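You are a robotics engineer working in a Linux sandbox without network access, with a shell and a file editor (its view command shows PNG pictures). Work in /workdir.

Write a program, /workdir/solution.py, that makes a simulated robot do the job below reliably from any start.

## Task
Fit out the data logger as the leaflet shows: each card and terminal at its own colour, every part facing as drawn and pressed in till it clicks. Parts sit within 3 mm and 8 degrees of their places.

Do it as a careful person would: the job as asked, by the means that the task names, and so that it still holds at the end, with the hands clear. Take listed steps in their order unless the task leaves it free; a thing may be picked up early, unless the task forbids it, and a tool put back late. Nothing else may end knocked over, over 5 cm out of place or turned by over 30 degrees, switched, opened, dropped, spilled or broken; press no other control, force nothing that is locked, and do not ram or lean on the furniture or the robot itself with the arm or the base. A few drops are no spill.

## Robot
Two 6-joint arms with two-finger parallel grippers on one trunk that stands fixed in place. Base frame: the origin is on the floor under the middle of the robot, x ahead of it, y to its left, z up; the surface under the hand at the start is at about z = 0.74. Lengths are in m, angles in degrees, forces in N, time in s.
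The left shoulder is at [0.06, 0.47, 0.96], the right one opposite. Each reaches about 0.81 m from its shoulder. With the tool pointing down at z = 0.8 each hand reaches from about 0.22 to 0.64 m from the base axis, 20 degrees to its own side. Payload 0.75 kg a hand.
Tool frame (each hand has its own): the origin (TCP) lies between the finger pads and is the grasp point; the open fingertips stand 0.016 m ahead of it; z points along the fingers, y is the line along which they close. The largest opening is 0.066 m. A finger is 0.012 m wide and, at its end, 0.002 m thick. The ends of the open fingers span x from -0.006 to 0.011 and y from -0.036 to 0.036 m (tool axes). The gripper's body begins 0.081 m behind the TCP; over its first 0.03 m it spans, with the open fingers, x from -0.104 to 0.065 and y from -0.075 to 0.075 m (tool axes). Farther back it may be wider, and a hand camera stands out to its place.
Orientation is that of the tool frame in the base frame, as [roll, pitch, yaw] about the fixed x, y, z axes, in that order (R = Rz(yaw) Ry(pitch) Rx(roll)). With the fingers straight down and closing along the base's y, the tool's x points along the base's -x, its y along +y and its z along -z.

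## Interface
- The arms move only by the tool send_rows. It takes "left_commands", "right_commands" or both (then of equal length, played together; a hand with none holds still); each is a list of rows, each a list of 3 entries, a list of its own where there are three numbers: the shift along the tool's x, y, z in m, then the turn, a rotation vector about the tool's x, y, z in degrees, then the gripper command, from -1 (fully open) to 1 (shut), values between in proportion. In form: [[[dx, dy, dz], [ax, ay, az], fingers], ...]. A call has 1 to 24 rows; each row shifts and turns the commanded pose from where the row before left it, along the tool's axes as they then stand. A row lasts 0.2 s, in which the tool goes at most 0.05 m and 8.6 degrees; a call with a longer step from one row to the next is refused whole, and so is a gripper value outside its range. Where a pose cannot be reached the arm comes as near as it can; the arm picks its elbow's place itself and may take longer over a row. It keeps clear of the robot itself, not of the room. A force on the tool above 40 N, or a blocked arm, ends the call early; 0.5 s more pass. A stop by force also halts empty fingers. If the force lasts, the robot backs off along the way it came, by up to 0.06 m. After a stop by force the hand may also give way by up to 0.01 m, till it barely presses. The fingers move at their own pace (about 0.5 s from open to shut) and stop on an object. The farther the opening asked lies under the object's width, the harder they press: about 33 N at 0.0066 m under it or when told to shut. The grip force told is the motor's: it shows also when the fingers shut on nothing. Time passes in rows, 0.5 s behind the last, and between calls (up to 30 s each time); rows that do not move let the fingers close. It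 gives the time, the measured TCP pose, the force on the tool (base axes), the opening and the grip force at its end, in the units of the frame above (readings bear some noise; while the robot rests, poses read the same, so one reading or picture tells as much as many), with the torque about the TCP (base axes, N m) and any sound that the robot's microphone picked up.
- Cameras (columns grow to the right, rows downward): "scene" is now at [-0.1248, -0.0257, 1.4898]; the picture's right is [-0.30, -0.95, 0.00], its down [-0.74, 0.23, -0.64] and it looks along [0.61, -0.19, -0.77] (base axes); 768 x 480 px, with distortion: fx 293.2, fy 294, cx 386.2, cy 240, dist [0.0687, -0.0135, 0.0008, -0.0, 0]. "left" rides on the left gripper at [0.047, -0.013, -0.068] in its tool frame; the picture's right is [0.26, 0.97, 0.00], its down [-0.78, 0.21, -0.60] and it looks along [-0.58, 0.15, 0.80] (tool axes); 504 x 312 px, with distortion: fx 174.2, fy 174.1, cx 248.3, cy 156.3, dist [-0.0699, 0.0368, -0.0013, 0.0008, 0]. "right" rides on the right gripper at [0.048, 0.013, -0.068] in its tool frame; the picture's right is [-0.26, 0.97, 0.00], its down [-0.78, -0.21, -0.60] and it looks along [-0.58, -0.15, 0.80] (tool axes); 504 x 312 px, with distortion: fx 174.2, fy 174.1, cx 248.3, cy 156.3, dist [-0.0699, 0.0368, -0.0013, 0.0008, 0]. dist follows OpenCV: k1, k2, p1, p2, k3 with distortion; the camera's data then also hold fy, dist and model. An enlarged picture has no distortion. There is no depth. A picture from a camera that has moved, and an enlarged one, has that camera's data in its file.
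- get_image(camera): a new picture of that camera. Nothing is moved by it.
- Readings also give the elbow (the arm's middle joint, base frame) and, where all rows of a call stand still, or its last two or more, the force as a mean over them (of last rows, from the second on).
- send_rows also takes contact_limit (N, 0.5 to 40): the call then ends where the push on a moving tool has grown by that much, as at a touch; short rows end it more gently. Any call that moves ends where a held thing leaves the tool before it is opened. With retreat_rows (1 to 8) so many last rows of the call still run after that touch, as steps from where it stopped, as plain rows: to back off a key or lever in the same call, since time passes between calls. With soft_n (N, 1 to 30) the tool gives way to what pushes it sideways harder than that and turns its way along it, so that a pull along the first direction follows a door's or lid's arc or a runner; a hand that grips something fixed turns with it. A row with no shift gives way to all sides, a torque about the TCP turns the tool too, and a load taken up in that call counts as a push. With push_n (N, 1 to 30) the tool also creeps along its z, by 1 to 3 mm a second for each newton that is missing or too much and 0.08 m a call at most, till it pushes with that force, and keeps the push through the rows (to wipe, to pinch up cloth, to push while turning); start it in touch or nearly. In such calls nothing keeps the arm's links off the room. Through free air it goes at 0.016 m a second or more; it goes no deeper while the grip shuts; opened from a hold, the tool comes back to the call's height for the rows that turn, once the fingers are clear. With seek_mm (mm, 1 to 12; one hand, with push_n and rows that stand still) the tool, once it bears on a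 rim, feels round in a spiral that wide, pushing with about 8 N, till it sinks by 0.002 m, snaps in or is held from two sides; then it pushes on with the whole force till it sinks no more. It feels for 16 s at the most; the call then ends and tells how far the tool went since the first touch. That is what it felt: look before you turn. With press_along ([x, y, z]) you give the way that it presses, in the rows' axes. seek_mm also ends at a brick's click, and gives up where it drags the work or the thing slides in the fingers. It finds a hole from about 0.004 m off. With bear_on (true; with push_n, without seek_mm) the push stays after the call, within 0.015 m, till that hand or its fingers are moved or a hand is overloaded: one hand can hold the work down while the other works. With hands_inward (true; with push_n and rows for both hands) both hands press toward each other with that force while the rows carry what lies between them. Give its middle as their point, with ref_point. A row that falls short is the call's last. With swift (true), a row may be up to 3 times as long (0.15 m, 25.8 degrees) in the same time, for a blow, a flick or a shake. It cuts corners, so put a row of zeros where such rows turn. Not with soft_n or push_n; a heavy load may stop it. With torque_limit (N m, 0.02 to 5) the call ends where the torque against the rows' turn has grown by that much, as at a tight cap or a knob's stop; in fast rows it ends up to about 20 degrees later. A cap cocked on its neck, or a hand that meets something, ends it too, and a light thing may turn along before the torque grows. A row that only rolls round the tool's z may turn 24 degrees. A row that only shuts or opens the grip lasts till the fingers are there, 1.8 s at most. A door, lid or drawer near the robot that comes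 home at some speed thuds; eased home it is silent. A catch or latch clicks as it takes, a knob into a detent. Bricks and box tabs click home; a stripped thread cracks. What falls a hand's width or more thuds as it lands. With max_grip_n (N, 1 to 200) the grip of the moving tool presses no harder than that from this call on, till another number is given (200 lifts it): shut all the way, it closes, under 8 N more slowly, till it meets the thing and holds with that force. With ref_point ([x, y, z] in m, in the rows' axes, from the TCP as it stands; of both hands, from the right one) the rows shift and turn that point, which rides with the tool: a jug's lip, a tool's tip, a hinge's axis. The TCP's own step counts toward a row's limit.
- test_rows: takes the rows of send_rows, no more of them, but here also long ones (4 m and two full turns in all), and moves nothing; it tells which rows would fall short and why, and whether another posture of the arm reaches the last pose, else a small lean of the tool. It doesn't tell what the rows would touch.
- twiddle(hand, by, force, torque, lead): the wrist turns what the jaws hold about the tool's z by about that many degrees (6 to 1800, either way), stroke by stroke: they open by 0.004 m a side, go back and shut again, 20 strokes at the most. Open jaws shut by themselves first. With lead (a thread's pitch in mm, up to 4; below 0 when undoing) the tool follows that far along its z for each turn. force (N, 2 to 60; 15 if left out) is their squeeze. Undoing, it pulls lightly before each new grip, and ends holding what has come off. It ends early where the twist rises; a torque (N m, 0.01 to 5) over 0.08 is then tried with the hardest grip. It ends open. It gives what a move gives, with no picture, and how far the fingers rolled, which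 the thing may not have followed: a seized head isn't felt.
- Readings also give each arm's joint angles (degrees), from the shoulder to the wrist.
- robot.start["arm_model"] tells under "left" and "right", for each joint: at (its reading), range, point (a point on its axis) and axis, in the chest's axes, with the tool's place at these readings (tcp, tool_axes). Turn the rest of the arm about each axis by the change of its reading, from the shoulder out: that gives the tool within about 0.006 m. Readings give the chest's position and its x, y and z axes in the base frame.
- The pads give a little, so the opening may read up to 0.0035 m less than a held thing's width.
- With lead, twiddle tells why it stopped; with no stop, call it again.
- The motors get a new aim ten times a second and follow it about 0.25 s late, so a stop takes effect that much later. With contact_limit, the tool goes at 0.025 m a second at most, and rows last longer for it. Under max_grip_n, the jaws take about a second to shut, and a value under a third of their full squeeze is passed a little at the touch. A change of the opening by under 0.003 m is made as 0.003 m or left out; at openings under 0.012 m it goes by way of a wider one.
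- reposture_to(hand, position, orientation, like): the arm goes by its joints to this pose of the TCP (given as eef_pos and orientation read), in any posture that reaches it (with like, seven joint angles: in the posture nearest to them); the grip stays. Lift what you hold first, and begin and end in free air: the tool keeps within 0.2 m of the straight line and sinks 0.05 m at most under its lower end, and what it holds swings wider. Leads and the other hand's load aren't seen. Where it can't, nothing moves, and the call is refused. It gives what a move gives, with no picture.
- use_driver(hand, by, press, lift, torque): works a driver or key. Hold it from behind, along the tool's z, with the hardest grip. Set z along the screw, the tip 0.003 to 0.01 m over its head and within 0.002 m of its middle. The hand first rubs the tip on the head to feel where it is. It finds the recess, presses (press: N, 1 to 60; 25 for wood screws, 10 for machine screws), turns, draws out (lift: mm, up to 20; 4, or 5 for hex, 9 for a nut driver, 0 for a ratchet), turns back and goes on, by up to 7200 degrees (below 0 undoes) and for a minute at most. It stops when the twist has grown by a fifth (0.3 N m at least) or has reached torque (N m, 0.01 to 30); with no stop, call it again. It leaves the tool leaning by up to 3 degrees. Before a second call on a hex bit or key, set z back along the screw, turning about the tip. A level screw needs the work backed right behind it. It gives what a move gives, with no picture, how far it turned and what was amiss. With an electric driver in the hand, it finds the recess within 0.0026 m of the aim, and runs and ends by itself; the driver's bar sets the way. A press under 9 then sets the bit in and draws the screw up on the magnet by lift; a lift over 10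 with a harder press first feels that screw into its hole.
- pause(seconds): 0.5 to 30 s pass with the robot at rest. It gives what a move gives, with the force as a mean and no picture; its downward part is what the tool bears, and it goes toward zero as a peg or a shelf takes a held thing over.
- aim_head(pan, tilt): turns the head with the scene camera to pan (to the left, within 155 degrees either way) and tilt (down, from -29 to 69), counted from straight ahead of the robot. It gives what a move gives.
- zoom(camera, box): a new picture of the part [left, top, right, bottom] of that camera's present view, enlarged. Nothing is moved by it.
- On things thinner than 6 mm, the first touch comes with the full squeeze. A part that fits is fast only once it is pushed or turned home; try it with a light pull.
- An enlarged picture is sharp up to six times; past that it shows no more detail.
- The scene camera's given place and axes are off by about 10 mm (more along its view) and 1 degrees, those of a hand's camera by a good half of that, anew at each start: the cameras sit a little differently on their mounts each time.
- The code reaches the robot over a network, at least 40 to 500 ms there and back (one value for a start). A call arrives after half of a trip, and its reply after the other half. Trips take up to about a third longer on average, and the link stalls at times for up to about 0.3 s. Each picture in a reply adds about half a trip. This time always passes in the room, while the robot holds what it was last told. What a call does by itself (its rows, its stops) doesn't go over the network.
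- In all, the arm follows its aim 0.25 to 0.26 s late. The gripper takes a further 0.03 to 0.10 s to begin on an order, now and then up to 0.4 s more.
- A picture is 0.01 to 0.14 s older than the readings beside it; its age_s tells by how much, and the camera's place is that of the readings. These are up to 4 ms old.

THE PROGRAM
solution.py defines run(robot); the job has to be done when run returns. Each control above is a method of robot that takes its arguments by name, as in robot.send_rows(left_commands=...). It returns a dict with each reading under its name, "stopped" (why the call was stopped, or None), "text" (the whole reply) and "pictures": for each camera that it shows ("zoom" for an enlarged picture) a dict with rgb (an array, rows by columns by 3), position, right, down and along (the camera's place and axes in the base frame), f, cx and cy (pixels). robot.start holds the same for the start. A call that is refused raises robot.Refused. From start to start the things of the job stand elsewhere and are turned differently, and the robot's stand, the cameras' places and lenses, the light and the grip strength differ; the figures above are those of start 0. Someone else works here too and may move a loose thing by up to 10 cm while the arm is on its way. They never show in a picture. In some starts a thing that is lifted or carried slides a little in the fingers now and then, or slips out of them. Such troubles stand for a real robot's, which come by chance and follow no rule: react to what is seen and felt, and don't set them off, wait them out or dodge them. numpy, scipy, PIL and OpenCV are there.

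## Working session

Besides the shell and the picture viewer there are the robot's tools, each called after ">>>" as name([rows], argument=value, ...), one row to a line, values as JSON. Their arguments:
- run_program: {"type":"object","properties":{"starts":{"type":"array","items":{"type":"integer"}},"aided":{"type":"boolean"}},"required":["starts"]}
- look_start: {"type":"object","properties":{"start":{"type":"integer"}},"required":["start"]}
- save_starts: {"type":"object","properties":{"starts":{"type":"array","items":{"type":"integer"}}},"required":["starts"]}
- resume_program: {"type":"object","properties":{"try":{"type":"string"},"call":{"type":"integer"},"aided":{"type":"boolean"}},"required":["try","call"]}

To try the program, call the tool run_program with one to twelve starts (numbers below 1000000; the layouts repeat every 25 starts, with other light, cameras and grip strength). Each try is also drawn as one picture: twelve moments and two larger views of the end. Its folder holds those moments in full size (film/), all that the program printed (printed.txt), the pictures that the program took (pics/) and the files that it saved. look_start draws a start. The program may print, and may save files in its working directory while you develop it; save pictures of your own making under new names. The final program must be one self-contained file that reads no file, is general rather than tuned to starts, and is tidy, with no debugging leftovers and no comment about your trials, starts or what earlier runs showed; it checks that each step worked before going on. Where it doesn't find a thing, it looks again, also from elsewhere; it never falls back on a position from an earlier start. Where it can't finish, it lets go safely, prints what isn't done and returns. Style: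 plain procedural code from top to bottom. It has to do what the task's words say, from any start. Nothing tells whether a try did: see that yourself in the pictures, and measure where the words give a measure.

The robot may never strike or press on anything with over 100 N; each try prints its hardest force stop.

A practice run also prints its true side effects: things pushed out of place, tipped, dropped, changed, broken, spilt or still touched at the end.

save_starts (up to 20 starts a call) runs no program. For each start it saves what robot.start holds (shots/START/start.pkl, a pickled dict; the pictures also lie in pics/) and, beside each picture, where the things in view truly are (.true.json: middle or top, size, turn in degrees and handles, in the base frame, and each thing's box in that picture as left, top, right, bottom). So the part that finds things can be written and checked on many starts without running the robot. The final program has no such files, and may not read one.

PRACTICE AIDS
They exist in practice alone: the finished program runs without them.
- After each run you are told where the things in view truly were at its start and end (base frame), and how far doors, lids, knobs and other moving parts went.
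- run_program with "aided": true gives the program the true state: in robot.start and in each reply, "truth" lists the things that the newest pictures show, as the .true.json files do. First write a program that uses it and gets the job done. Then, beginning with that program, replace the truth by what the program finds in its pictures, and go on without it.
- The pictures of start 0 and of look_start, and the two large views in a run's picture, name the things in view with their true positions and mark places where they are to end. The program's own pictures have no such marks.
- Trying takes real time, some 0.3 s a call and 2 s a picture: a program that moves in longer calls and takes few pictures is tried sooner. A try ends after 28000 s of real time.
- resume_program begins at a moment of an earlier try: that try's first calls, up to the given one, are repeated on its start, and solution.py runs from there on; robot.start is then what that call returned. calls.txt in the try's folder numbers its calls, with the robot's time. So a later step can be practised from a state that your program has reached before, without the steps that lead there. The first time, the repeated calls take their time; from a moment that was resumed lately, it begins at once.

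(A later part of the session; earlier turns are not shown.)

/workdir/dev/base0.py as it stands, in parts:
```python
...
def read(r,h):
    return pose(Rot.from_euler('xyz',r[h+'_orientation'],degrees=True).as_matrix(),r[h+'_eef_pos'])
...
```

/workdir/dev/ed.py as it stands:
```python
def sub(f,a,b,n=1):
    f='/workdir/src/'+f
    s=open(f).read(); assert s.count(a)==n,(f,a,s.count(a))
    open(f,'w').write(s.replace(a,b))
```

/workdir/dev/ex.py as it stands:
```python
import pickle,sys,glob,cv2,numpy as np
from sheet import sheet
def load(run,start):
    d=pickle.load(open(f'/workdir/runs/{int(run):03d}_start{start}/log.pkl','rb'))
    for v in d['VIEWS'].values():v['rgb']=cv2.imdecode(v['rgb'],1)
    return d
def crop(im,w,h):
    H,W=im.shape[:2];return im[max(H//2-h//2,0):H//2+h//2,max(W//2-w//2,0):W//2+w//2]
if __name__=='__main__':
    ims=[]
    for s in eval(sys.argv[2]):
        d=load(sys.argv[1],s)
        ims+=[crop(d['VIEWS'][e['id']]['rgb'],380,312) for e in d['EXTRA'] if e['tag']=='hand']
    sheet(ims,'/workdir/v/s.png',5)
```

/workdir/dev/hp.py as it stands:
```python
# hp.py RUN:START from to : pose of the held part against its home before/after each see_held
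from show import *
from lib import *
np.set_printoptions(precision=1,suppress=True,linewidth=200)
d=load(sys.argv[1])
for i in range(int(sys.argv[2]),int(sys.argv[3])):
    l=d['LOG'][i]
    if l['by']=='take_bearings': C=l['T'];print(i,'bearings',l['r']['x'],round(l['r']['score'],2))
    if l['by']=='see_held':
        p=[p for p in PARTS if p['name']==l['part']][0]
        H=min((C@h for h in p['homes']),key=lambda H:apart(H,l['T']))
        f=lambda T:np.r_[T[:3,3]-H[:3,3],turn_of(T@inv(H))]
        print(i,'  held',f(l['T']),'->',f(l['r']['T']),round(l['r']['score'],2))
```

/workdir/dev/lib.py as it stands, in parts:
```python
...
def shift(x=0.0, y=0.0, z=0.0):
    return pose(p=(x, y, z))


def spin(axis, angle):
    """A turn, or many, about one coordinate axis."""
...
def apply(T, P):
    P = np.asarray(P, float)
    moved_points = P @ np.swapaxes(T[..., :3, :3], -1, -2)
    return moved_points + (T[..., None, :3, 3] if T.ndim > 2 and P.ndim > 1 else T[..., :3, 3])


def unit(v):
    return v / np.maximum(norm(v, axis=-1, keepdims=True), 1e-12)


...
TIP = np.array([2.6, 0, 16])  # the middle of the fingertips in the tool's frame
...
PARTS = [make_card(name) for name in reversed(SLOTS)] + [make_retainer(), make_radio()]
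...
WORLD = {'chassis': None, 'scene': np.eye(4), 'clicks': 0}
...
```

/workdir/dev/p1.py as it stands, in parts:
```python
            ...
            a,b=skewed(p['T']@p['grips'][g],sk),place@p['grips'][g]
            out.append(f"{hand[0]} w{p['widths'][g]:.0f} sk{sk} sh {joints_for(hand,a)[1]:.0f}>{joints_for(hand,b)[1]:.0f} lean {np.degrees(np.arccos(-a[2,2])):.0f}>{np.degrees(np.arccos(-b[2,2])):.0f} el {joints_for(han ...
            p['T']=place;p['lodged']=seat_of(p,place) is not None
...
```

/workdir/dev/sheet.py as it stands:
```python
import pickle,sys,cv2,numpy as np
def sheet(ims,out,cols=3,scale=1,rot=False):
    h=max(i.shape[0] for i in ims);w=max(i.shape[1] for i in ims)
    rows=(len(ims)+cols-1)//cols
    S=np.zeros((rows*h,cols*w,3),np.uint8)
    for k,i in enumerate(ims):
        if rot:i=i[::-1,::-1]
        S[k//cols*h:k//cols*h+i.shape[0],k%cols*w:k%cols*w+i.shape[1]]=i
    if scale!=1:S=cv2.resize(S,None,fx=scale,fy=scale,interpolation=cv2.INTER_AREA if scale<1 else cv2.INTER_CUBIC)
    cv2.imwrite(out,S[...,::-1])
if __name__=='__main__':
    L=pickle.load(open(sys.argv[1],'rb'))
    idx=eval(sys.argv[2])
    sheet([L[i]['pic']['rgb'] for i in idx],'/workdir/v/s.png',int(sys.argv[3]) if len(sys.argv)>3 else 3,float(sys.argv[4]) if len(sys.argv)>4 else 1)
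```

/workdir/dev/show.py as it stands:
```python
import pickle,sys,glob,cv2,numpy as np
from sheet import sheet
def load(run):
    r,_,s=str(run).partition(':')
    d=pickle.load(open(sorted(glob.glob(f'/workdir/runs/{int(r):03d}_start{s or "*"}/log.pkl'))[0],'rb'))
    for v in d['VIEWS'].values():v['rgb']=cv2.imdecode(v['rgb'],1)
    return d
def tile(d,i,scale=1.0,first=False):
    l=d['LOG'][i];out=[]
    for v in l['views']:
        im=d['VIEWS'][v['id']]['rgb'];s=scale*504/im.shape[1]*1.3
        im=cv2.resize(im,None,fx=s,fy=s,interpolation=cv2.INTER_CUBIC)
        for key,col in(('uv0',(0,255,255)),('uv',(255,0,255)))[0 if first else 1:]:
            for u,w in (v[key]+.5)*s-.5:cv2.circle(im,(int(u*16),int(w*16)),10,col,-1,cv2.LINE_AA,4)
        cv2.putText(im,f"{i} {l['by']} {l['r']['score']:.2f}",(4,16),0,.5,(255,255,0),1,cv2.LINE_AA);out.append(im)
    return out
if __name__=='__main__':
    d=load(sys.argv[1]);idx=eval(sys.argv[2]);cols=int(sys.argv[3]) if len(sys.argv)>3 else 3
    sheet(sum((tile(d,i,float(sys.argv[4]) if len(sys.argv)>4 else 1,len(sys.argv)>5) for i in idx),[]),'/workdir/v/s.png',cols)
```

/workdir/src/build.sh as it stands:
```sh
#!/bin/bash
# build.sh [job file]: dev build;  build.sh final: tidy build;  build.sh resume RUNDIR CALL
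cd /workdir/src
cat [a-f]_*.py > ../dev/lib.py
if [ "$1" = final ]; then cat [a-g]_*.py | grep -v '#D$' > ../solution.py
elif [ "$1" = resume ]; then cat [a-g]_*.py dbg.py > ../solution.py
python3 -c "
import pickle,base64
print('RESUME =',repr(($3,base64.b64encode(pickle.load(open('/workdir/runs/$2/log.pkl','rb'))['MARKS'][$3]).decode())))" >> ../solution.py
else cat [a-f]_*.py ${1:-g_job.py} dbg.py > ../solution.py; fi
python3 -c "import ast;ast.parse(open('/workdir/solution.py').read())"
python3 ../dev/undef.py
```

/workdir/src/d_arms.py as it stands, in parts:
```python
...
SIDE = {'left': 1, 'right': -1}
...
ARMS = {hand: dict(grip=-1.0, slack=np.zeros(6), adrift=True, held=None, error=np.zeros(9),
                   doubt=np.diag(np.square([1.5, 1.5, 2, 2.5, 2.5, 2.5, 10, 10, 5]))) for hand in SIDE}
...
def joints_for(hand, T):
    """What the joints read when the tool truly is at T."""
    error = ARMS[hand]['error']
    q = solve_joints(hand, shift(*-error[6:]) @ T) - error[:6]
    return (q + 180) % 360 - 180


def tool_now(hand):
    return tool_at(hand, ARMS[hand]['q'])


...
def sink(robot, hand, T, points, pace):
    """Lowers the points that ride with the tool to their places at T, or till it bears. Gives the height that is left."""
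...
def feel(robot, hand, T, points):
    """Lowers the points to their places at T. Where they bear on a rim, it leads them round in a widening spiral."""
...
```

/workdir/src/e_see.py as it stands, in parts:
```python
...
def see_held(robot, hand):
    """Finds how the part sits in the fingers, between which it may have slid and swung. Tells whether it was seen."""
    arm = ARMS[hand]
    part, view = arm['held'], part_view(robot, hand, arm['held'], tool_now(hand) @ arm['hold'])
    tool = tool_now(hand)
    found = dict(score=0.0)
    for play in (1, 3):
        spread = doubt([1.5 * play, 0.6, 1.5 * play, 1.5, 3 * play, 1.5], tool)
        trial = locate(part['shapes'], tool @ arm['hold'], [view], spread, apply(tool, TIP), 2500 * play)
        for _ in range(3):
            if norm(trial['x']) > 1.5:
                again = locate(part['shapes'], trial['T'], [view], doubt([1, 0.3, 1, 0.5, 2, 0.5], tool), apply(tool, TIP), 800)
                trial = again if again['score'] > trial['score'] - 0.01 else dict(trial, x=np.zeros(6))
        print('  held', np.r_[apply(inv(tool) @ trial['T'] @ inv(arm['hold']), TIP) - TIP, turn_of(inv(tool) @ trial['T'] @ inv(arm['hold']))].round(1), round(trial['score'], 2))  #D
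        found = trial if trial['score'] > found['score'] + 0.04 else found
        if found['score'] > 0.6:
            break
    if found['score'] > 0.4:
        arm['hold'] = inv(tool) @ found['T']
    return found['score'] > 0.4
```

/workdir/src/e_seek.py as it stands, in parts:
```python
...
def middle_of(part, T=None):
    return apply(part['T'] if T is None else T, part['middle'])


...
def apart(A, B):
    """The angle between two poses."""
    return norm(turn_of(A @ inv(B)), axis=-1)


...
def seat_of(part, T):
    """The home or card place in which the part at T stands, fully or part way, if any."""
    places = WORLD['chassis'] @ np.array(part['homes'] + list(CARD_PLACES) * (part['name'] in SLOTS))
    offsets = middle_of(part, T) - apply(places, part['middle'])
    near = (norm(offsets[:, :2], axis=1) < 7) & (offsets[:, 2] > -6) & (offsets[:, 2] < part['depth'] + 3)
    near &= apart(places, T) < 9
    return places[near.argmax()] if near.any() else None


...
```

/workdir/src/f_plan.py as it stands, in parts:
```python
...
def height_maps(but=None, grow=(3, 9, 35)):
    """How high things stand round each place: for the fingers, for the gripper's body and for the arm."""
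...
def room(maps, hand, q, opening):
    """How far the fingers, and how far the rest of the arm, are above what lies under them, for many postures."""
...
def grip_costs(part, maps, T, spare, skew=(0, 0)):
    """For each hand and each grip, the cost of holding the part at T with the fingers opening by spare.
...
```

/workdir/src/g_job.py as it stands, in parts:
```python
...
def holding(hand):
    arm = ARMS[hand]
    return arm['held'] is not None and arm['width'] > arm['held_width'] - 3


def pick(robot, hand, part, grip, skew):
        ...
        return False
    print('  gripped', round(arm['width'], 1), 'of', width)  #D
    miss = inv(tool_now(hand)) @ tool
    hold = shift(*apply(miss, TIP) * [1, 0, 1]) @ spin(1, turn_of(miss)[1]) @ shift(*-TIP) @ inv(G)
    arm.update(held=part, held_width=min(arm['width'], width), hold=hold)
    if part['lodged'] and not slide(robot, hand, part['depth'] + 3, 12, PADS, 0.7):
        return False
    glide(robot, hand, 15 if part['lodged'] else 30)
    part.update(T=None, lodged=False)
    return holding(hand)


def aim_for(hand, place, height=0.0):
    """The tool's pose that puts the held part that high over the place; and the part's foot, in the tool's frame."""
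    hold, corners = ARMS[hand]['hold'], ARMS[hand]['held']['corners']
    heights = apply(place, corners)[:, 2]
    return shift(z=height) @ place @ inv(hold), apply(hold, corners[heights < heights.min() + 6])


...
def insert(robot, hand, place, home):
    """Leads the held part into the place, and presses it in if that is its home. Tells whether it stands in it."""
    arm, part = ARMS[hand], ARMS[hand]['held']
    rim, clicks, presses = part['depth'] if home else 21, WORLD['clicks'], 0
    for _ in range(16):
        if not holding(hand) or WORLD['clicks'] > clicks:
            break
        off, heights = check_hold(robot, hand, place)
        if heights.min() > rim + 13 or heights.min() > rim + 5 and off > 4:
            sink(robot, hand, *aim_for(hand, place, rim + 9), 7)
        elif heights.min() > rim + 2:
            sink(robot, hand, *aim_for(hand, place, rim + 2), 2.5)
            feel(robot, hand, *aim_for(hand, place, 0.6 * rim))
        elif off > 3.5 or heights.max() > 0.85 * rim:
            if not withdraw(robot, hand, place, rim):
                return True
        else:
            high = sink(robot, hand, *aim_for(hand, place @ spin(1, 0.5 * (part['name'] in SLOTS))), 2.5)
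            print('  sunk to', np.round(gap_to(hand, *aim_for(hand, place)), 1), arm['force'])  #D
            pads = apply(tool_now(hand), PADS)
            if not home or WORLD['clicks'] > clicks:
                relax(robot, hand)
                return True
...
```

```bash
cd /workdir/src; PYTHONPATH=../dev python3 - <<'E'
from ed import sub
sub('e_seek.py','''    offsets = middle_of(part, T) - apply(places, part['middle'])
    near = (norm(offsets[:, :2], axis=1) < 7) & (offsets[:, 2] > -6) & (offsets[:, 2] < part['depth'] + 3)
    near &= apart(places, T) < 9
''','''    offsets = (T - places)[:, :3, 3]
    near = (norm(offsets[:, :2], axis=1) < 7) & (offsets[:, 2] > -6) & (offsets[:, 2] < part['depth'] + 5)
    near &= apart(places, T) < 14
''')
sub('e_see.py','''    """Finds how the part sits in the fingers, between which it may have slid and swung. Tells whether it was seen."""
''','''    """Finds how the part sits in the fingers, between which it may have slid and swung. Tells whether it was seen.

    A pose farther from the last one has to fit clearly better."""
''')
sub('e_see.py','''    found = dict(score=0.0)
    for play in (1, 3):
''','''    found = dict(score=0.0)
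    for play in (0.2, 1, 3):
''')
sub('e_see.py',"apply(tool, TIP), 2500 * play)","apply(tool, TIP), int(2500 * play))")
sub('e_see.py','''        found = trial if trial['score'] > found['score'] + 0.04 else found
        if found['score'] > 0.6:
''','''        found = trial if trial['score'] > found['score'] + 0.03 else found
        if found['score'] > 0.6 and play >= 1:
''')
sub('g_job.py','''    part.update(T=None, lodged=False)
    return holding(hand)
''','''    part.update(T=None, lodged=False)
    if holding(hand):
        see_held(robot, hand)
    return holding(hand)
''')
sub('g_job.py','''    """Leads the held part into the place, and presses it in if that is its home. Tells whether it stands in it."""
    arm, part = ARMS[hand], ARMS[hand]['held']
    rim, clicks, presses = part['depth'] if home else 21, WORLD['clicks'], 0
''','''    """Leads the held part into the place, and presses it in if that is its home. Tells whether it stands in it.

    After landing on the rim it aims a little aside, first along the camera's sight, where that judges worst."""
    arm, part = ARMS[hand], ARMS[hand]['held']
    rim, clicks, presses = part['depth'] if home else 21, WORLD['clicks'], 0
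    sight = unit(tool_now(hand)[:3, :3] @ (TIP - arm['mount'][:3, 3]) * [1, 1, 0])
    asides = [np.eye(4)] + [shift(*apply(spin(2, angle), 1.2 * sight)) for angle in (0, 180, 90, 270)]
''')
sub('g_job.py','''            sink(robot, hand, *aim_for(hand, place, rim + 2), 2.5)
            feel(robot, hand, *aim_for(hand, place, 0.6 * rim))
        elif off > 3.5 or heights.max() > 0.85 * rim:
''','''            sink(robot, hand, *aim_for(hand, asides[0] @ place, rim + 2), 2.5)
            feel(robot, hand, *aim_for(hand, asides[0] @ place, 0.6 * rim))
        elif off > 3.5 or heights.max() > 0.85 * rim:
            asides.append(asides.pop(0))
''')
E
./build.sh; cd ../dev; cat s2.py | head -30; python3 - <<'E'
import re
s=open('p1.py').read()
if 'mount' not in s:
    s=s.replace("C0=None","C0=None\nfor h in SIDE: ARMS[h]['mount']=shift(47.5,-12.7*SIDE[h],-67.6)")
    s=s.replace("out.append(f\"{hand[0]} w","out.append(f\"{hand[0]} x{apply(p['grips'][g],TIP)[:2].round()} up{np.sign(b[2,0]):.0f} w")
open('p1.py','w').write(s)
E
python3 p1.py "[2,3]" | grep -v "plan\|tips"
```

```text
unused globals ['make_card', 'make_terminal']
from ex import *
from lib import *
import time
np.set_printoptions(precision=2,suppress=True,linewidth=200)
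def setup(r,s):
    d=load(r,s);C=WORLD['chassis']=d['WORLD']['chassis']
    for p in PARTS:p.update(T=None,votes=[],margin=99)
    for p,y in zip(PARTS[:4],(222,142,262,182)):p.update(T=C@shift(y=y),lodged=True)
    cover=moved(standing_shapes()[1:],C)
    for e in d['EXTRA']: e['view']=make_view('scene',d['VIEWS'][e['id']],e['T'],cover+e['cover'])
    vs=[e['view'] for e in d['EXTRA'][:2]]
    g=np.mgrid[-110:100:10,-290:-120:10,0:1].reshape(3,-1).T
    GREYS['scene']=np.median(sample(tint_of(vs[0]['rgb']),project(vs[0],apply(C,g))[None])[0],0)
    return d,vs
SETS=[(20,0),(19,1),(20,2),(20,3),(20,4),(19,5),(20,6),(20,7),(20,8),(20,10)]
if __name__=='__main__':
  R={}
  for r,s in SETS[int(sys.argv[1])::2]:
    d,vs=setup(r,s);e=d['EXTRA'][0]
    for part in [PARTS[k] for k in (5,6,7,4,8)]:
        t=e['truth'][part['name']];p=apply(e['D'],np.array(t['centre'])*1000)
        t0=time.time();size=np.ptp(part['corners'],axis=0).max()
        period = 180 if len(part['twins']) > 1 or len(part['homes']) > 1 else 360
        lies=np.concatenate([spin(2, np.arange(0, period, min(12, 400 / size))) @ rest for rest in part['rests']])
        out=sorted(scan(part,vs[0],lies),key=lambda o:-o[0])
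        dist=np.array([norm(apply(T,part['middle'])-p) for m,T in out]);m=np.array([o[0] for o in out])
        bad=np.flatnonzero(dist>25)
        close=[x['view'] for x in d['EXTRA'] if x['tag']=='scene' and x['name']==part['name']][0]
        _,uv,normal=edge_points(moved(standing_shapes(part),WORLD['chassis']),np.eye(4),dict(close,cover=[]),1.5);close['known']=cKDTree(np.c_[uv,2*doubled(normal)])
        tried=[];res=[];t1=time.time()-t0
start 2 [546.23  15.14 748.  ]
   memory ca l x[-18.   0.] up1 w14 sk(0, 0) sh 32>62 lean 54>54 el 114>46 0s
   input car l x[-18.   0.] up1 w14 sk(0, 0) sh 37>56 lean 48>48 el 97>55 0s
   processor l x[-18.   0.] up-1 w14 sk(0, 0) sh 27>55 lean 30>30 el 105>46 0s
   power car l x[-18.   0.] up-1 w14 sk(0, 0) sh 34>50 lean 30>30 el 93>58 0s
   card reta r x[ 0. 20.] up-1 w14 sk(0, 0) sh 55>48 lean 18>18 el 59>76 1s | l x[  0. -54.] up1 w14 sk(0, 0) sh 34>59 lean 42>42 el 121>45 1s
   radio mod l x[0. 0.] up1 w36 sk(0, 0) sh 48>52 lean 0>0 el 69>64 6s | r x[0. 0.] up1 w36 sk(0, 0) sh 56>63 lean 36>54 el 65>55 0s
   two way t r x[0. 0.] up1 w15 sk(0, 0) sh 43>40 lean 42>48 el 94>109 1s | l x[0. 0.] up-1 w15 sk(0, 0) sh 43>50 lean 18>18 el 84>62 0s
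   three way r x[0. 0.] up-1 w22 sk(0, 0) sh 38>58 lean 47>42 el 112>63 1s | l x[0. 0.] up-1 w22 sk(0, 0) sh 42>56 lean 24>24 el 88>52 0s
   four way  r x[0. 0.] up-1 w30 sk(0, 0) sh 32>58 lean 48>42 el 129>63 1s | r x[0. 0.] up-1 w30 sk(0, 0) sh 52>55 lean 24>24 el 67>56 0s
start 3 [544.34 -46.79 748.  ]
   memory ca l x[-8.  0.] up1 w14 sk(0, 0) sh 37>61 lean 54>54 el 104>47 0s | r x[-1.  0.] up1 w14 sk(0, 0) sh 57>48 lean 48>48 el 50>70 0s
   input car l x[-1.  0.] up1 w14 sk(0, 0) sh 44>56 lean 48>48 el 83>53 0s | r x[-18.   0.] up1 w14 sk(0, 0) sh 61>50 lean 54>54 el 47>69 0s
   processor l x[-18.   0.] up1 w14 sk(0, 0) sh 31>61 lean 48>48 el 110>45 0s
   power car l x[-18.   0.] up1 w14 sk(0, 0) sh 38>54 lean 48>48 el 95>58 0s
   card reta r x[0. 0.] up-1 w14 sk(0, 0) sh 51>24 lean 6>6 el 65>122 1s | r x[ 0. 40.] up1 w14 sk(0, 0) sh 33>61 lean 48>48 el 134>44 1s
   radio mod NONE
   two way t r x[0. 0.] up1 w15 sk(0, 0) sh 41>37 lean 42>48 el 98>116 1s | l x[0. 0.] up-1 w15 sk(0, 0) sh 47>55 lean 30>30 el 80>57 0s
   three way r x[0. 0.] up1 w22 sk(0, 0) sh 33>28 lean 42>48 el 118>148 1s | r x[0. 0.] up-1 w22 sk(0, 0) sh 36>55 lean 24>24 el 99>54 0s
   four way  r x[0. 0.] up-1 w30 sk(-15, 0) sh 29>42 lean 48>42 el 144>96 1s | r x[0. 0.] up-1 w30 sk(0, 0) sh 46>51 lean 12>12 el 76>59 0s
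```

```bash
cd /workdir; sed -n '551,680p' runs/027_start2/printed.txt | sed -e 's/  */ /g; s/\[ /[/g; s/ \]/]/g' | cut -c1-140
```

```text
-- call 518 cpu 72
 [163] jig moved [1.6 -1.3 0. 0. 0. 0.] 0.57
 [164] scores processor card [0.72]
 found processor card 0.72 [540.4 271.8 808.6] [1. -6. 3.] True inf
 plan processor card 4.0 1.5 (0, 0) home
 left tips [-18. 0. 62.] closing [0. 1. 0.] along [0.67 0.05 -0.74] [0.59 0.01 -0.81] x up -0.67
 travel left [35. 21. 110. -64. 28. 87.] lift [0. 0. -5. 0.] short 0
 [166] bearings left [-0.8 1. 1.1 -0.3 -0.1 -0.1] 0.54 prior [3.3 3.8 4.2 1. 0.7 1.]
 [167] seen [1.1 0.5 -1.4 -0.2 0.2 0.1] [0.64] 0.67
 sink [1.4 17.7] [-0.3 -1.4 17.7] [0.2 0.2 0.2] [-2.4 1.4 1.1] [-0.2 -0.2 -0.7 0.3 -0.3 -0.6]
 sink [1.3 9.] [0.6 -1.1 9.] [0.1 0.5 0.3] [-1.1 0.8 2.3] [-0.3 -0.3 -0.6 0.8 -0.2 -1.3]
 sink [0.8 0.5] [-0.2 0.8 0.5] [0.4 1.4 0.2] [-3.5 2.7 1.9] [-0.1 -0.3 -0.6 -0.2 -0.2 -0.]
 sink [0.9 0.6] [-0.1 0.9 0.6] [0.5 1.4 0.3] [-3.2 2.2 2.7] [0.1 -0.2 -0.5 -0.8 -0.2 0.7]
 sink [0.8 -0.1] [-0.4 0.7 -0.1] [0.5 1.4 0.3] [-3.9 2.3 1.4] [0.1 -0.2 -0.6 -1. -0.1 0.9]
 sink [2.1 1.3] [2. -0.7 1.3] [0.3 0.7 0.4] [-2.4 2. 1.7] [0.1 -0.3 -0.4 -0.1 -0.2 -0.1]
 sink [1.4 0.6] [1.3 -0.6 0.6] [0.4 0.9 0.4] [-1.5 1.7 0.8] [0.2 -0.3 -0.4 -0.1 0.3 0.1]
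 sink [0.7 -0.2] [-0.1 -0.7 -0.2] [0.6 1.1 0.5] [-2.3 2.8 1.6] [0.1 -0.3 -0.4 -0.2 0.3 0.1]
 sink [0.6 13.1] [0.4 -0.4 13.1] [0.7 1.1 0.5] [-2. 0.8 1.9] [0. -0.2 -0.4 -0.1 -0. 0.1]
 sink [0.5 8.8] [0.4 -0.3 8.8] [0.6 1.2 0.7] [-2. 0.7 2.3] [-0. -0.3 -0.4 0.4 -0. -0.5]
 sink [1. 3.9] [-0.9 -0.2 3.9] [0.8 1.8 0.5] [-2.6 1.7 1.2] [-0. -0.3 -0.4 -0.5 0. 0.4]
 sink [0.8 3.3] [0.4 -0.6 3.3] [0.6 1.2 0.6] [0.2 0. 2.8] [-0.1 -0.2 -0.4 0.3 -0.1 -0.4]
 sink [1. 0.5] [1. 0. 0.5] [0.6 1.2 0.6] [-0.4 -0.7 2.2] [0. -0.3 -0.4 0.8 0.1 -0.9]
 sink [1.1 0.3] [0.9 0.6 0.3] [0.6 1.2 0.8] [0.3 0. 1.6] [0.2 -0.3 -0.4 0.9 0.3 -1.1]
 sink [0.3 0.2] [0.1 -0.3 0.2] [0.7 1.2 0.8] [-1. 1.8 2.3] [0.1 -0.2 -0.5 1. 0.3 -1.2]
 sink [2.2 -1.7] [-2.2 0.2 -1.7] [1. 2. 0.7] [-3.5 1.7 1.] [-0. -0.2 -0.4 -0.9 0.1 0.7]
 at grip [-2.2 0.2 -1.7] [1. 2. 0.7]
 gripped 12.9 of 14
 slide 0.0 [0. 0. 0.4] [-0. 0.3 0.2] [3.6 -0.3 -7.1]
 slide 2.5 [0.9 -1.9 3.4] [-0.5 -0.2 0.2] [0.5 -0.8 -4.7]
 slide 1.5 [0.5 -2. 7.8] [-0.3 -0.1 -0.1] [1.8 -0.8 -4.5]
 slide 0 [0.8 -2. 10.9] [-0.5 -0.3 -0.] [3.1 -1.8 -4.2]
 slide 0 [0.1 -2. 13.2] [-0.3 -0.2 -0.] [2.9 -1.4 -3.7]
 slide 0.0 [0.2 -2. 16.1] [-0.4 -0.1 0.] [2.3 -0.4 -4.3]
 slide 0 [0.1 -1.7 19.] [-0.4 -0.1 -0.1] [2.8 -1. -4.1]
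 slide 0 [-0.1 -1.6 21.5] [-0.4 -0.1 -0.] [1.2 -0.3 -4.4]
 slide 0 [-0.3 -1.5 25.] [-0.4 -0.1 -0.2] [1.3 -1.1 -3.7]
 slide 0 [-0.6 -1.3 27.] [-0.4 -0.1 -0.1] [2.1 -1.2 -3.5]
 slid 27.0 of 27.7 effort 0.4 [2.1 -1.2 -3.5] [-0.6 -1.3]
 glid 15 [-1.3 0.2 12.3] [-0.1 0.4 0.1] 109.0
 travel left [50. 51. 45. -31. 63. 58.] lift [-5. 0. -5. 0.] short 0
 [168] bearings left [-3.6 -2.3 -2.8 0.4 0.7 -0.] 0.46 prior [3.5 3.3 4.6 0.9 0.8 0.8]
 [169] held [0.5 -0.1 0.6 0.2 0.3 0.3] 0.54
 [170] [171] held [-0.2 0.4 3.2 0.4 1.8 0.1] 0.56
 misfit [2.9 55.1] [-0.5 0.1 -0.5]
 sink [2.3 11.3] [2. 1. 11.5] [-0.4 0.3 -0.1] [-6.6 8.3 0.6] [0.2 -0.7 -0.5 -0.6 -0.1 0.2]
 sink [2.9 9.3] [2.8 -0.9 9.5] [-0.3 -0.4 0.2] [-0.7 0.3 2.4] [0.1 -0.4 -0.4 -0.1 -0. -0.2]
 sink [1.5 1.] [0.4 1.3 1.2] [0.3 0.3 0.3] [-0.7 1.5 0.9] [0.1 -0.5 -0.4 -0.2 -0.1 -0.1]
 sink [1.2 -1.9] [-0.2 1.1 -1.7] [0.4 0.4 0.1] [-1. 1.9 0.6] [0.2 -0.6 -0.7 -0.2 -0.1 -0.1]
 [172] bearings left [-0. 1. -0.4 -0.2 0.2 -0.1] 0.44 prior [0.7 0.7 0.9 0.3 0.3 0.2]
 [173] [174] held [0. 0.4 -0.3 -1.9 -1.1 -1.7] 0.53
 [175] [176] held [-0.2 0.4 -0.1 -2.1 -4.5 -0.7] 0.53
 misfit [4.2 32.2] [1. -0.7 2.8]
 sink [2.4 -3.1] [-0.8 -1. -2.9] [0.9 -0.2 1.7] [0.5 -1.3 0.6] [-0.2 -0.7 -0.9 0.2 0.2 -0.7]
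 [177] bearings left [0.3 -0.1 -0.5 -0.3 0.1 0.1] 0.44 prior [0.6 0.6 0.7 0.2 0.3 0.2]
 chassis alone [-0.4 -0.2 0.5 0.3 -0.2 -0.2]
 [178] held [-0.2 0.1 0.3 -0.1 -0.8 0.1] 0.52
 [179] held [0.1 0. -0.4 -0. 0.3 -0.3] 0.53
 misfit [1.7 30.3] [1.1 -0.9 1.7]
 sink [1.5 1.3] [-0.2 1.1 1.4] [1.2 0.2 0.8] [-4.5 4.6 -0.4] [-0.1 -0.7 -0.9 0.1 -0. -0.3]
 sink [0.8 1.1] [0.5 -0.3 1.3] [0.7 0.3 0.4] [-1.4 3.2 0.3] [-0.1 -0.6 -1. -0. 0.2 -0.1]
 sink [0.8 1.] [0.6 -0.2 1.2] [0.7 0.3 0.4] [-1.5 1.2 0.2] [-0.1 -0.6 -1. 0.2 0.4 -0.3]
 sink [1. -0.7] [-0.9 -0.2 -0.2] [0.7 0.9 0.3] [-4.7 5.3 -0.4] [-0.1 -0.8 -0.7 -0.2 0.1 0.1]
 sink [1.5 1.5] [-0.1 -1.2 1.9] [0.6 0.7 0.4] [-6.5 9. -0.9] [-0.1 -0.8 -0.3 -0.3 -0.3 0.2]
 sink [1.4 1.3] [1. -0.8 1.7] [0.5 0.7 0.3] [-0.1 -2.1 0.7] [-0. -0.7 -0.2 -0.5 -0. 0.4]
 sink [1.3 -1.2] [0.4 1. -0.8] [0.7 0.7 0.5] [1.7 -1.9 0.4] [0.1 -0.6 -0.9 -0.2 0.4 0.1]
 sink [1.4 -1.5] [0.1 1.2 -1.1] [0.8 0.8 0.5] [-0.6 1.2 0.2] [0.1 -0.7 -0.7 -0.3 -0.1 0.1]
 sink [1.1 -1.4] [0.1 0.9 -1.] [0.8 0.7 0.5] [-6. 8. 0.1] [0.1 -0.6 -0.7 -0.1 -0.1 0.]
 feel [0.8 10.7] [0.7 0.1 11.] [0.7 0.7 0.5] [-6.7 8.4 0.8] [0.1 -0.7 -0.2 -0.3 -0.5 0.3]
 feel [1.1 10.8] [1. 0. 11.] [0.8 0.5 0.5] [-6.5 7.4 2.] [0.1 -0.5 -0.3 0. -0.5 0.1]
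 feel [2.5 10.6] [1.7 -1.4 10.7] [0.6 0.3 0.5] [-2. 1.5 3.4] [-0.1 -0.4 -0.3 0.3 -0.2 -0.1]
 feel [2.5 10.5] [1.8 -1.5 10.7] [0.6 0.4 0.3] [-1.8 1.6 4.1] [-0. -0.3 -0.3 0.3 0.1 0.1]
 feel [2.6 10.] [1.4 -1.9 10.2] [0.5 0.4 0.3] [1.9 -5.3 7.6] [-0. -0.1 -0.4 0.4 0.5 -0.1]
 feel [1.5 8.5] [-0.8 -0.9 8.9] [0.8 0.9 0.5] [0.2 -1.7 5.] [-0.1 -0.4 0. 0.1 -0.1 0.]
 feel [1.5 8.3] [-0.7 -0.9 8.8] [0.9 0.9 0.5] [-3. 1.8 5.6] [-0.2 -0.4 0.2 0.1 -0.3 0.1]
 feel [1.9 8.2] [-0.3 -1.6 8.6] [0.8 0.8 0.4] [1.7 -3.6 7.] [-0.2 -0.3 0. 0.1 -0. 0.1]
 feel [1.9 7.8] [-0.3 -1.6 8.2] [0.8 0.8 0.3] [-1.1 1.2 5.1] [-0.3 -0.2 -0.1 0.1 0.2 0.1]
 feel [1.5 7.6] [-0.6 -1.1 8.] [0.9 0.9 0.3] [-5.4 5.4 3.5] [-0.3 -0.2 0. 0.1 -0.1 0.3]
 feel [1.5 7.5] [-0.4 -1.3 7.9] [0.9 0.8 0.2] [-8.6 8. 6.8] [-0.4 0. -0.1 0.1 -0.1 0.5]
 feel [1.8 7.4] [-0.4 -1.4 7.8] [0.8 0.8 0.6] [-4.6 3.6 7.] [-0.6 -0. 0.1 0.1 -0.2 0.1]
 feel [2. 7.3] [-0.3 -1.5 7.7] [0.7 0.8 0.6] [-0.3 -2.8 8.3] [-0.6 -0. 0.1 0.2 0. -0.1]
 feel [2.4 7.] [-0.8 -1.8 7.5] [0.7 0.9 0.6] [-3.9 3.1 7.] [-0.6 -0. 0.2 0.1 0.2 -0.2]
 feel [2.3 7.1] [-0.5 -1.9 7.5] [0.8 0.7 0.6] [2.9 -4.1 10.8] [-0.6 0. 0.1 0.2 0.1 -0.3]
 feel [2.3 7.1] [-0.5 -1.9 7.5] [0.8 0.7 0.5] [-4. 1.7 9.6] [-0.8 0.1 -0. 0.3 0. -0.4]
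 feel [2.4 7.3] [0.4 -2.1 7.6] [0.7 0.6 0.3] [0.6 -4. 10.8] [-1. 0.2 -0. 0.4 0.1 -0.5]
 feel [2.2 7.3] [0.2 -2. 7.6] [0.8 0.7 0.2] [-4.5 2.5 6.4] [-1.1 0.1 0.1 0.3 0.4 -0.3]
 [180] bearings left [0.7 0.6 -0.2 -0.3 0.2 0.1] 0.42 prior [1. 1.1 1.5 0.3 0.3 0.3]
 chassis alone [-0.4 -0.2 0.7 0.3 -0.2 -0.2]
 [181] held [-0.2 0. 0. 0.4 -0.5 -0.7] 0.54
 [182] [183] held [-0.1 -0.1 -0.4 0.2 -1.6 -0.4] 0.54
 misfit [3.5 22.1] [0.1 0.2 0.9]
 slide 0.0 [-0.6 -0. 2.2] [0.2 0.1 0.1] [-2.9 3.8 -3.1]
 slide 0.2 [-0.8 -0.2 4.1] [0.2 0.2 0.1] [-3.6 2.9 -2.6]
 slide 0.7 [-0.4 -0.8 4.5] [-0.1 0.1 0.] [4.4 -5.4 -1.4]
 slide 3.1 [0.8 -1.8 8.1] [-0.2 -0.6 0.1] [6.8 -8.3 -1.2]
 slid 8.1 of 5.8 effort 1.5 [6.8 -8.3 -1.2] [0.8 -1.8]
 glid 10 [-1.3 2.3 1.] [0.6 0.6 0.2] 44.0
 [184] bearings left [0.5 0.3 -0.8 -0.3 0.2 0.3] 0.42 prior [0.7 0.8 1. 0.3 0.3 0.2]
 chassis alone [-0.5 -0.2 0.6 0.3 -0.2 -0.2]
 [185] held [-0.1 -0. 0.3 -0.1 -1.2 0.4] 0.52
 [186] held [-0.1 0. 0.4 -0. -1.2 0.3] 0.53
 misfit [2.4 28.4] [0.6 -0.8 0.8]
 sink [2.8 3.1] [-0.2 -2.6 3.4] [0.5 -0.4 0.2] [0.3 -0.5 -2.9] [-0.2 -1.9 -1.1 0.2 0.1 -0.2]
 sink [2.2 5.1] [0.9 -1.8 5.1] [0.3 -0.1 0.2] [1.6 -2.7 -2.7] [-0.1 -1.8 -0.8 0.1 0.1 0.1]
 sink [1.2 3.5] [0.5 -1. 3.6] [0.4 0.3 0.1] [-7. 8.4 -0.8] [-0.1 -0.6 -0.5 -0.1 -0.1 0.4]
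 sink [3.2 4.1] [1.6 -2.5 4.1] [-0.1 0. 0.4] [1.4 -1.7 2.1] [-0.1 -0.4 -0.6 -0. 0.3 -0.1]
 sink [1.3 3.] [0.6 -0.9 3.1] [0.2 0.3 0.4] [-3.5 3.7 0.4] [-0.1 -0.4 -0.6 -0. 0.3 -0.2]
 sink [1.5 -1.8] [-1.1 0.8 -1.4] [0.8 0.8 0.3] [-6.8 9. -1.4] [-0.1 -0.6 -0.6 -0.1 0. -0.]
 feel [0.5 8.6] [-0.4 -0.1 9.] [0.8 0.8 0.3] [-7.3 9.1 0.2] [-0.1 -0.9 0.1 -0.2 -0.6 0.2]
 feel [0.6 8.3] [-0.2 -0.3 8.7] [0.8 0.8 0.3] [-6.1 8.4 1.5] [-0.1 -0.7 0.2 -0.3 -0.8 0.4]
 feel [2.5 8.4] [1.6 -1.6 8.6] [0.4 0.4 0.3] [2.7 -2.6 4.9] [-0.1 -0.5 0.1 -0.2 -0.3 0.2]
 feel [2.9 7.1] [0.7 -2.7 7.2] [0.5 0.2 0.1] [6.1 -7.5 6.9] [-0.2 -0.4 -0.4 0.1 0.6 -0.]
 feel [1.9 7.2] [0.5 -1.6 7.3] [0.6 0.3 0.3] [1.4 -1.2 3.5] [-0.4 -0.5 -0.3 0.3 0.5 -0.1]
 feel [1.8 7.] [0.3 -1.5 7.2] [0.7 0.4 0.3] [-1.4 -0.1 5.1] [-0.4 -0.4 -0.2 0.3 0.5 -0.1]
 feel [1.8 7.] [0.3 -1.5 7.2] [0.5 0.4 0.3] [6.6 -8.4 7.6] [-0.4 -0.2 -0.5 0.4 0.9 -0.2]
 feel [1.7 6.2] [-1.6 0.3 6.6] [0.9 0.9 0.2] [-2.2 2.5 4.2] [-0.5 -0.2 -0.5 0.2 0.4 0.2]
 feel [1.6 6.1] [-1.5 0.1 6.5] [0.7 0.8 0.6] [-6.6 5.7 5.4] [-0.5 0.1 -0.6 0.2 0.1 -0.1]
 feel [1.9 6.1] [1.8 0.1 6.3] [0.5 0.4 0.4] [0.5 -1.9 7.3] [-0.4 0.1 -0.6 0.3 0.3 -0.1]
 feel [2. 6.2] [2. 0.1 6.4] [0.6 0.3 0.3] [-2.3 1.8 6.2] [-0.4 0.1 -0.7 0.5 0.6 -0.2]
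 feel [1.4 5.3] [1.1 0.8 5.6] [0.7 0.6 0.2] [-4. 5.2 3.7] [-0.3 0.1 -0.6 0.4 0.7 0.1]
 feel [1.5 5.2] [1.1 0.9 5.5] [0.7 0.6 0.2] [3.8 -3.1 7.5] [-0.2 0.3 -0.7 0.4 0.8 0.2]
 feel [2.7 3.9] [-1.1 2.1 4.3] [1. 0.9 0.7] [-4.2 5.5 3.6] [-0.2 0.2 -0.6 0.5 0.4 0.1]
 feel [1.8 3.] [-1.3 0.9 3.5] [0.9 0.9 0.7] [-1.5 -1.3 8.4] [-0.2 0.3 -0.5 0.4 0.1 0.]
 feel [1.9 2.9] [-1.4 0.9 3.4] [0.9 0.9 0.6] [-9.2 8.6 7.9] [-0.2 0.3 -0.4 0.4 -0.4 0.1]
 feel [0.7 1.9] [0.1 -0.4 2.3] [0.5 0.8 0.5] [-9.4 8.7 8.2] [-0.2 0.3 -0.5 0.2 -0.3 0.1]
 feel [2.6 1.4] [-0. -2.1 1.6] [0.3 0.5 0.6] [-2.6 -0.4 11.4] [-0.4 0.3 -0.6 0.4 -0.1 -0.5]
 feel [2.6 1.4] [0. -2.3 1.6] [0.3 0.4 0.5] [-3.3 0.6 9.8] [-0.6 0.4 -0.8 0.5 0.6 -0.9]
 [187] bearings left [0.8 0.5 -1. -0.5 0.1 0.1] 0.44 prior [1. 1.1 1.6 0.3 0.3 0.3]
 chassis alone [-0.4 -0.4 0.5 0.3 -0.2 -0.1]
 [188] [189] held [-0.6 0.2 -0.3 -0.8 -3.1 -0.9] 0.53
 [190] [191] held [-0.2 -0.1 -1.2 -1. -6.6 0.2] 0.57
```

```bash
cd /workdir; python3 dev/hp.py 27:2 60 80; python3 dev/show.py 27:2 "[169,174,179,181,69,71]" 3 0.8
```

```text
76 bearings [ -4.9 -13.1  -0.7   1.5  -1.2  -1.8] 0.51
77 bearings [-4.6 -7.9 -1.   0.3  0.4 -1.9] 0.5
```

View /workdir/v/s.png

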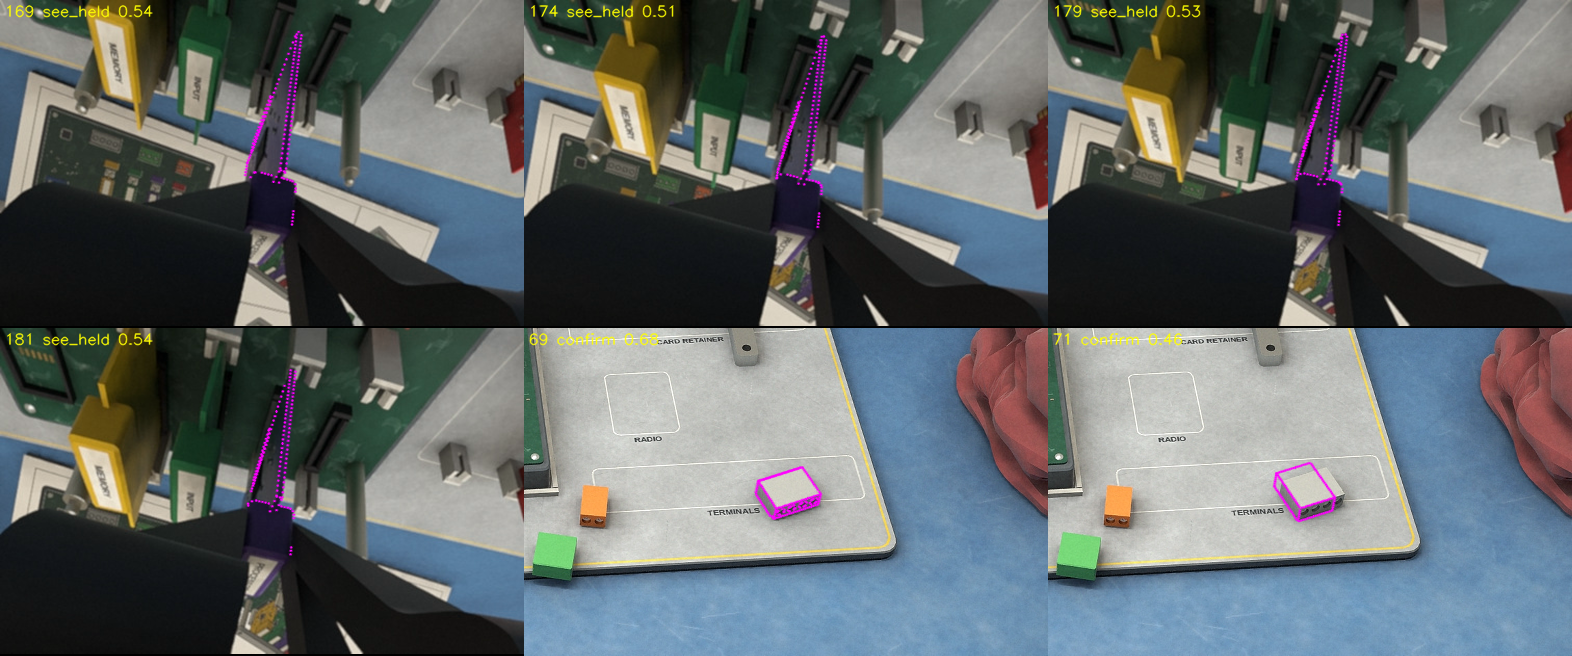

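```bash
cd /workdir/dev; cat > p4.py <<'E'
from s2 import *
R={}
for k in (0,1):R.update(pickle.load(open(f's2_{k}.pkl','rb')))
for h in SIDE: ARMS[h]['mount']=shift(47.5,-12.7*SIDE[h],-67.6)
r,s=20,2
C=WORLD['chassis']=load(r,s)['WORLD']['chassis']
ARMS['left']['error'][6:]=ARMS['right']['error'][6:]=C[:3,3]-[543,5,748]
for p,y in zip(PARTS[:4],(222,142,262,182)):p.update(T=C@shift(y=y),lodged=True)
for p in PARTS[4:]:p.update(T=R[s,p['name']][0],lodged=False)
for p in PARTS[:2]:p.update(T=C@p['homes'][0])
p=PARTS[2];maps=height_maps(p)
a=grip_costs(p,maps,p['T'],12);b=grip_costs(p,maps,C@p['homes'][0],6)
for g,G in enumerate(p['grips']):
    H=C@p['homes'][0]@G
    if H[0,2]>0.2 and H[2,2]<-0.3 and p['widths'][g]==14 and apply(G,TIP)[0]<-10:
        q=joints_for('left',H)
        print(apply(G,TIP).round(),'lean %.0f'%np.degrees(np.arccos(-H[2,2])),'up',np.sign(H[2,0]),a[g].round(1),b[g].round(1),q.round(),np.round(room(maps,'left',q[None],20)).ravel())
E
python3 p4.py
```

```text
[-18.   0.  62.] lean 72 up -1.0 19.2 19.2 [ 57.  55.  73. -95.  54. 124.] [29. 55.]
[-18.   0.  62.] lean 72 up 1.0 11.8 11.0 [ 57.  55.  73. -95.  54. -55.] [38. 26.]
[-18.   0.  62.] lean 66 up -1.0 12.5 12.5 [ 56.  53.  72. -87.  50. 117.] [ 4. 67.]
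[-18.   0.  62.] lean 66 up 1.0 6.5 6.6 [ 57.  53.  73. -87.  50. -62.] [ 3. 41.]
[-18.   0.  62.] lean 60 up -1.0 7.6 7.6 [ 55.  51.  71. -77.  47. 107.] [ 5. 80.]
[-18.   0.  62.] lean 60 up 1.0 3.5 3.5 [ 56.  52.  71. -77.  47. -71.] [ 4. 57.]
[-18.   0.  62.] lean 54 up -1.0 4.5 4.5 [ 54.  51.  68. -66.  46.  97.] [ 6. 90.]
[-18.   0.  62.] lean 54 up 1.0 2.0 2.0 [ 55.  51.  69. -67.  46. -82.] [ 5. 74.]
[-18.   0.  62.] lean 48 up -1.0 3.1 3.0 [ 53.  51.  64. -55.  47.  86.] [  7. 100.]
[-18.   0.  62.] lean 48 up 1.0 1.7 1.7 [ 53.  50.  65. -56.  47. -92.] [ 5. 90.]
[-18.   0.  62.] lean 42 up -1.0 2.2 inf [ 52.  51.  60. -44.  50.  76.] [ -0. 110.]
[-18.   0.  62.] lean 42 up 1.0 2.0 inf [  52.   51.   61.  -45.   49. -103.] [-0. 83.]
[-18.   0.  62.] lean 36 up -1.0 1.5 1.9 [ 50.  53.  54. -34.  54.  67.] [  1. 120.]
[-18.   0.  62.] lean 36 up 1.0 2.7 3.0 [  51.   52.   55.  -35.   53. -112.] [ 1. 84.]
[-18.   0.  62.] lean 30 up -1.0 1.2 1.9 [ 49.  55.  46. -26.  60.  59.] [  2. 117.]
[-18.   0.  62.] lean 30 up 1.0 3.2 3.8 [  49.   55.   48.  -26.   59. -120.] [ 2. 85.]
[-18.   0.  62.] lean 24 up -1.0 1.0 5.7 [ 47.  60.  36. -19.  69.  52.] [ 3. 87.]
[-18.   0.  62.] lean 24 up 1.0 2.7 5.7 [  48.   59.   39.  -19.   67. -127.] [ 3. 84.]
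[-18.   0.  62.] lean 18 up -1.0 0.9 inf [ 46.  71.  11. -13.  85.  46.] [ 8. 88.]
[-18.   0.  62.] lean 18 up 1.0 1.7 inf [  46.   67.   21.  -13.   80. -132.] [ 3. 82.]
[-18.   0.  62.] lean 12 up -1.0 0.8 inf [44. 71. 11. -8. 89. 44.] [29. 86.]
[-18.   0.  62.] lean 12 up 1.0 1.0 inf [  45.   71.   11.   -8.   89. -135.] [27. 85.]
```

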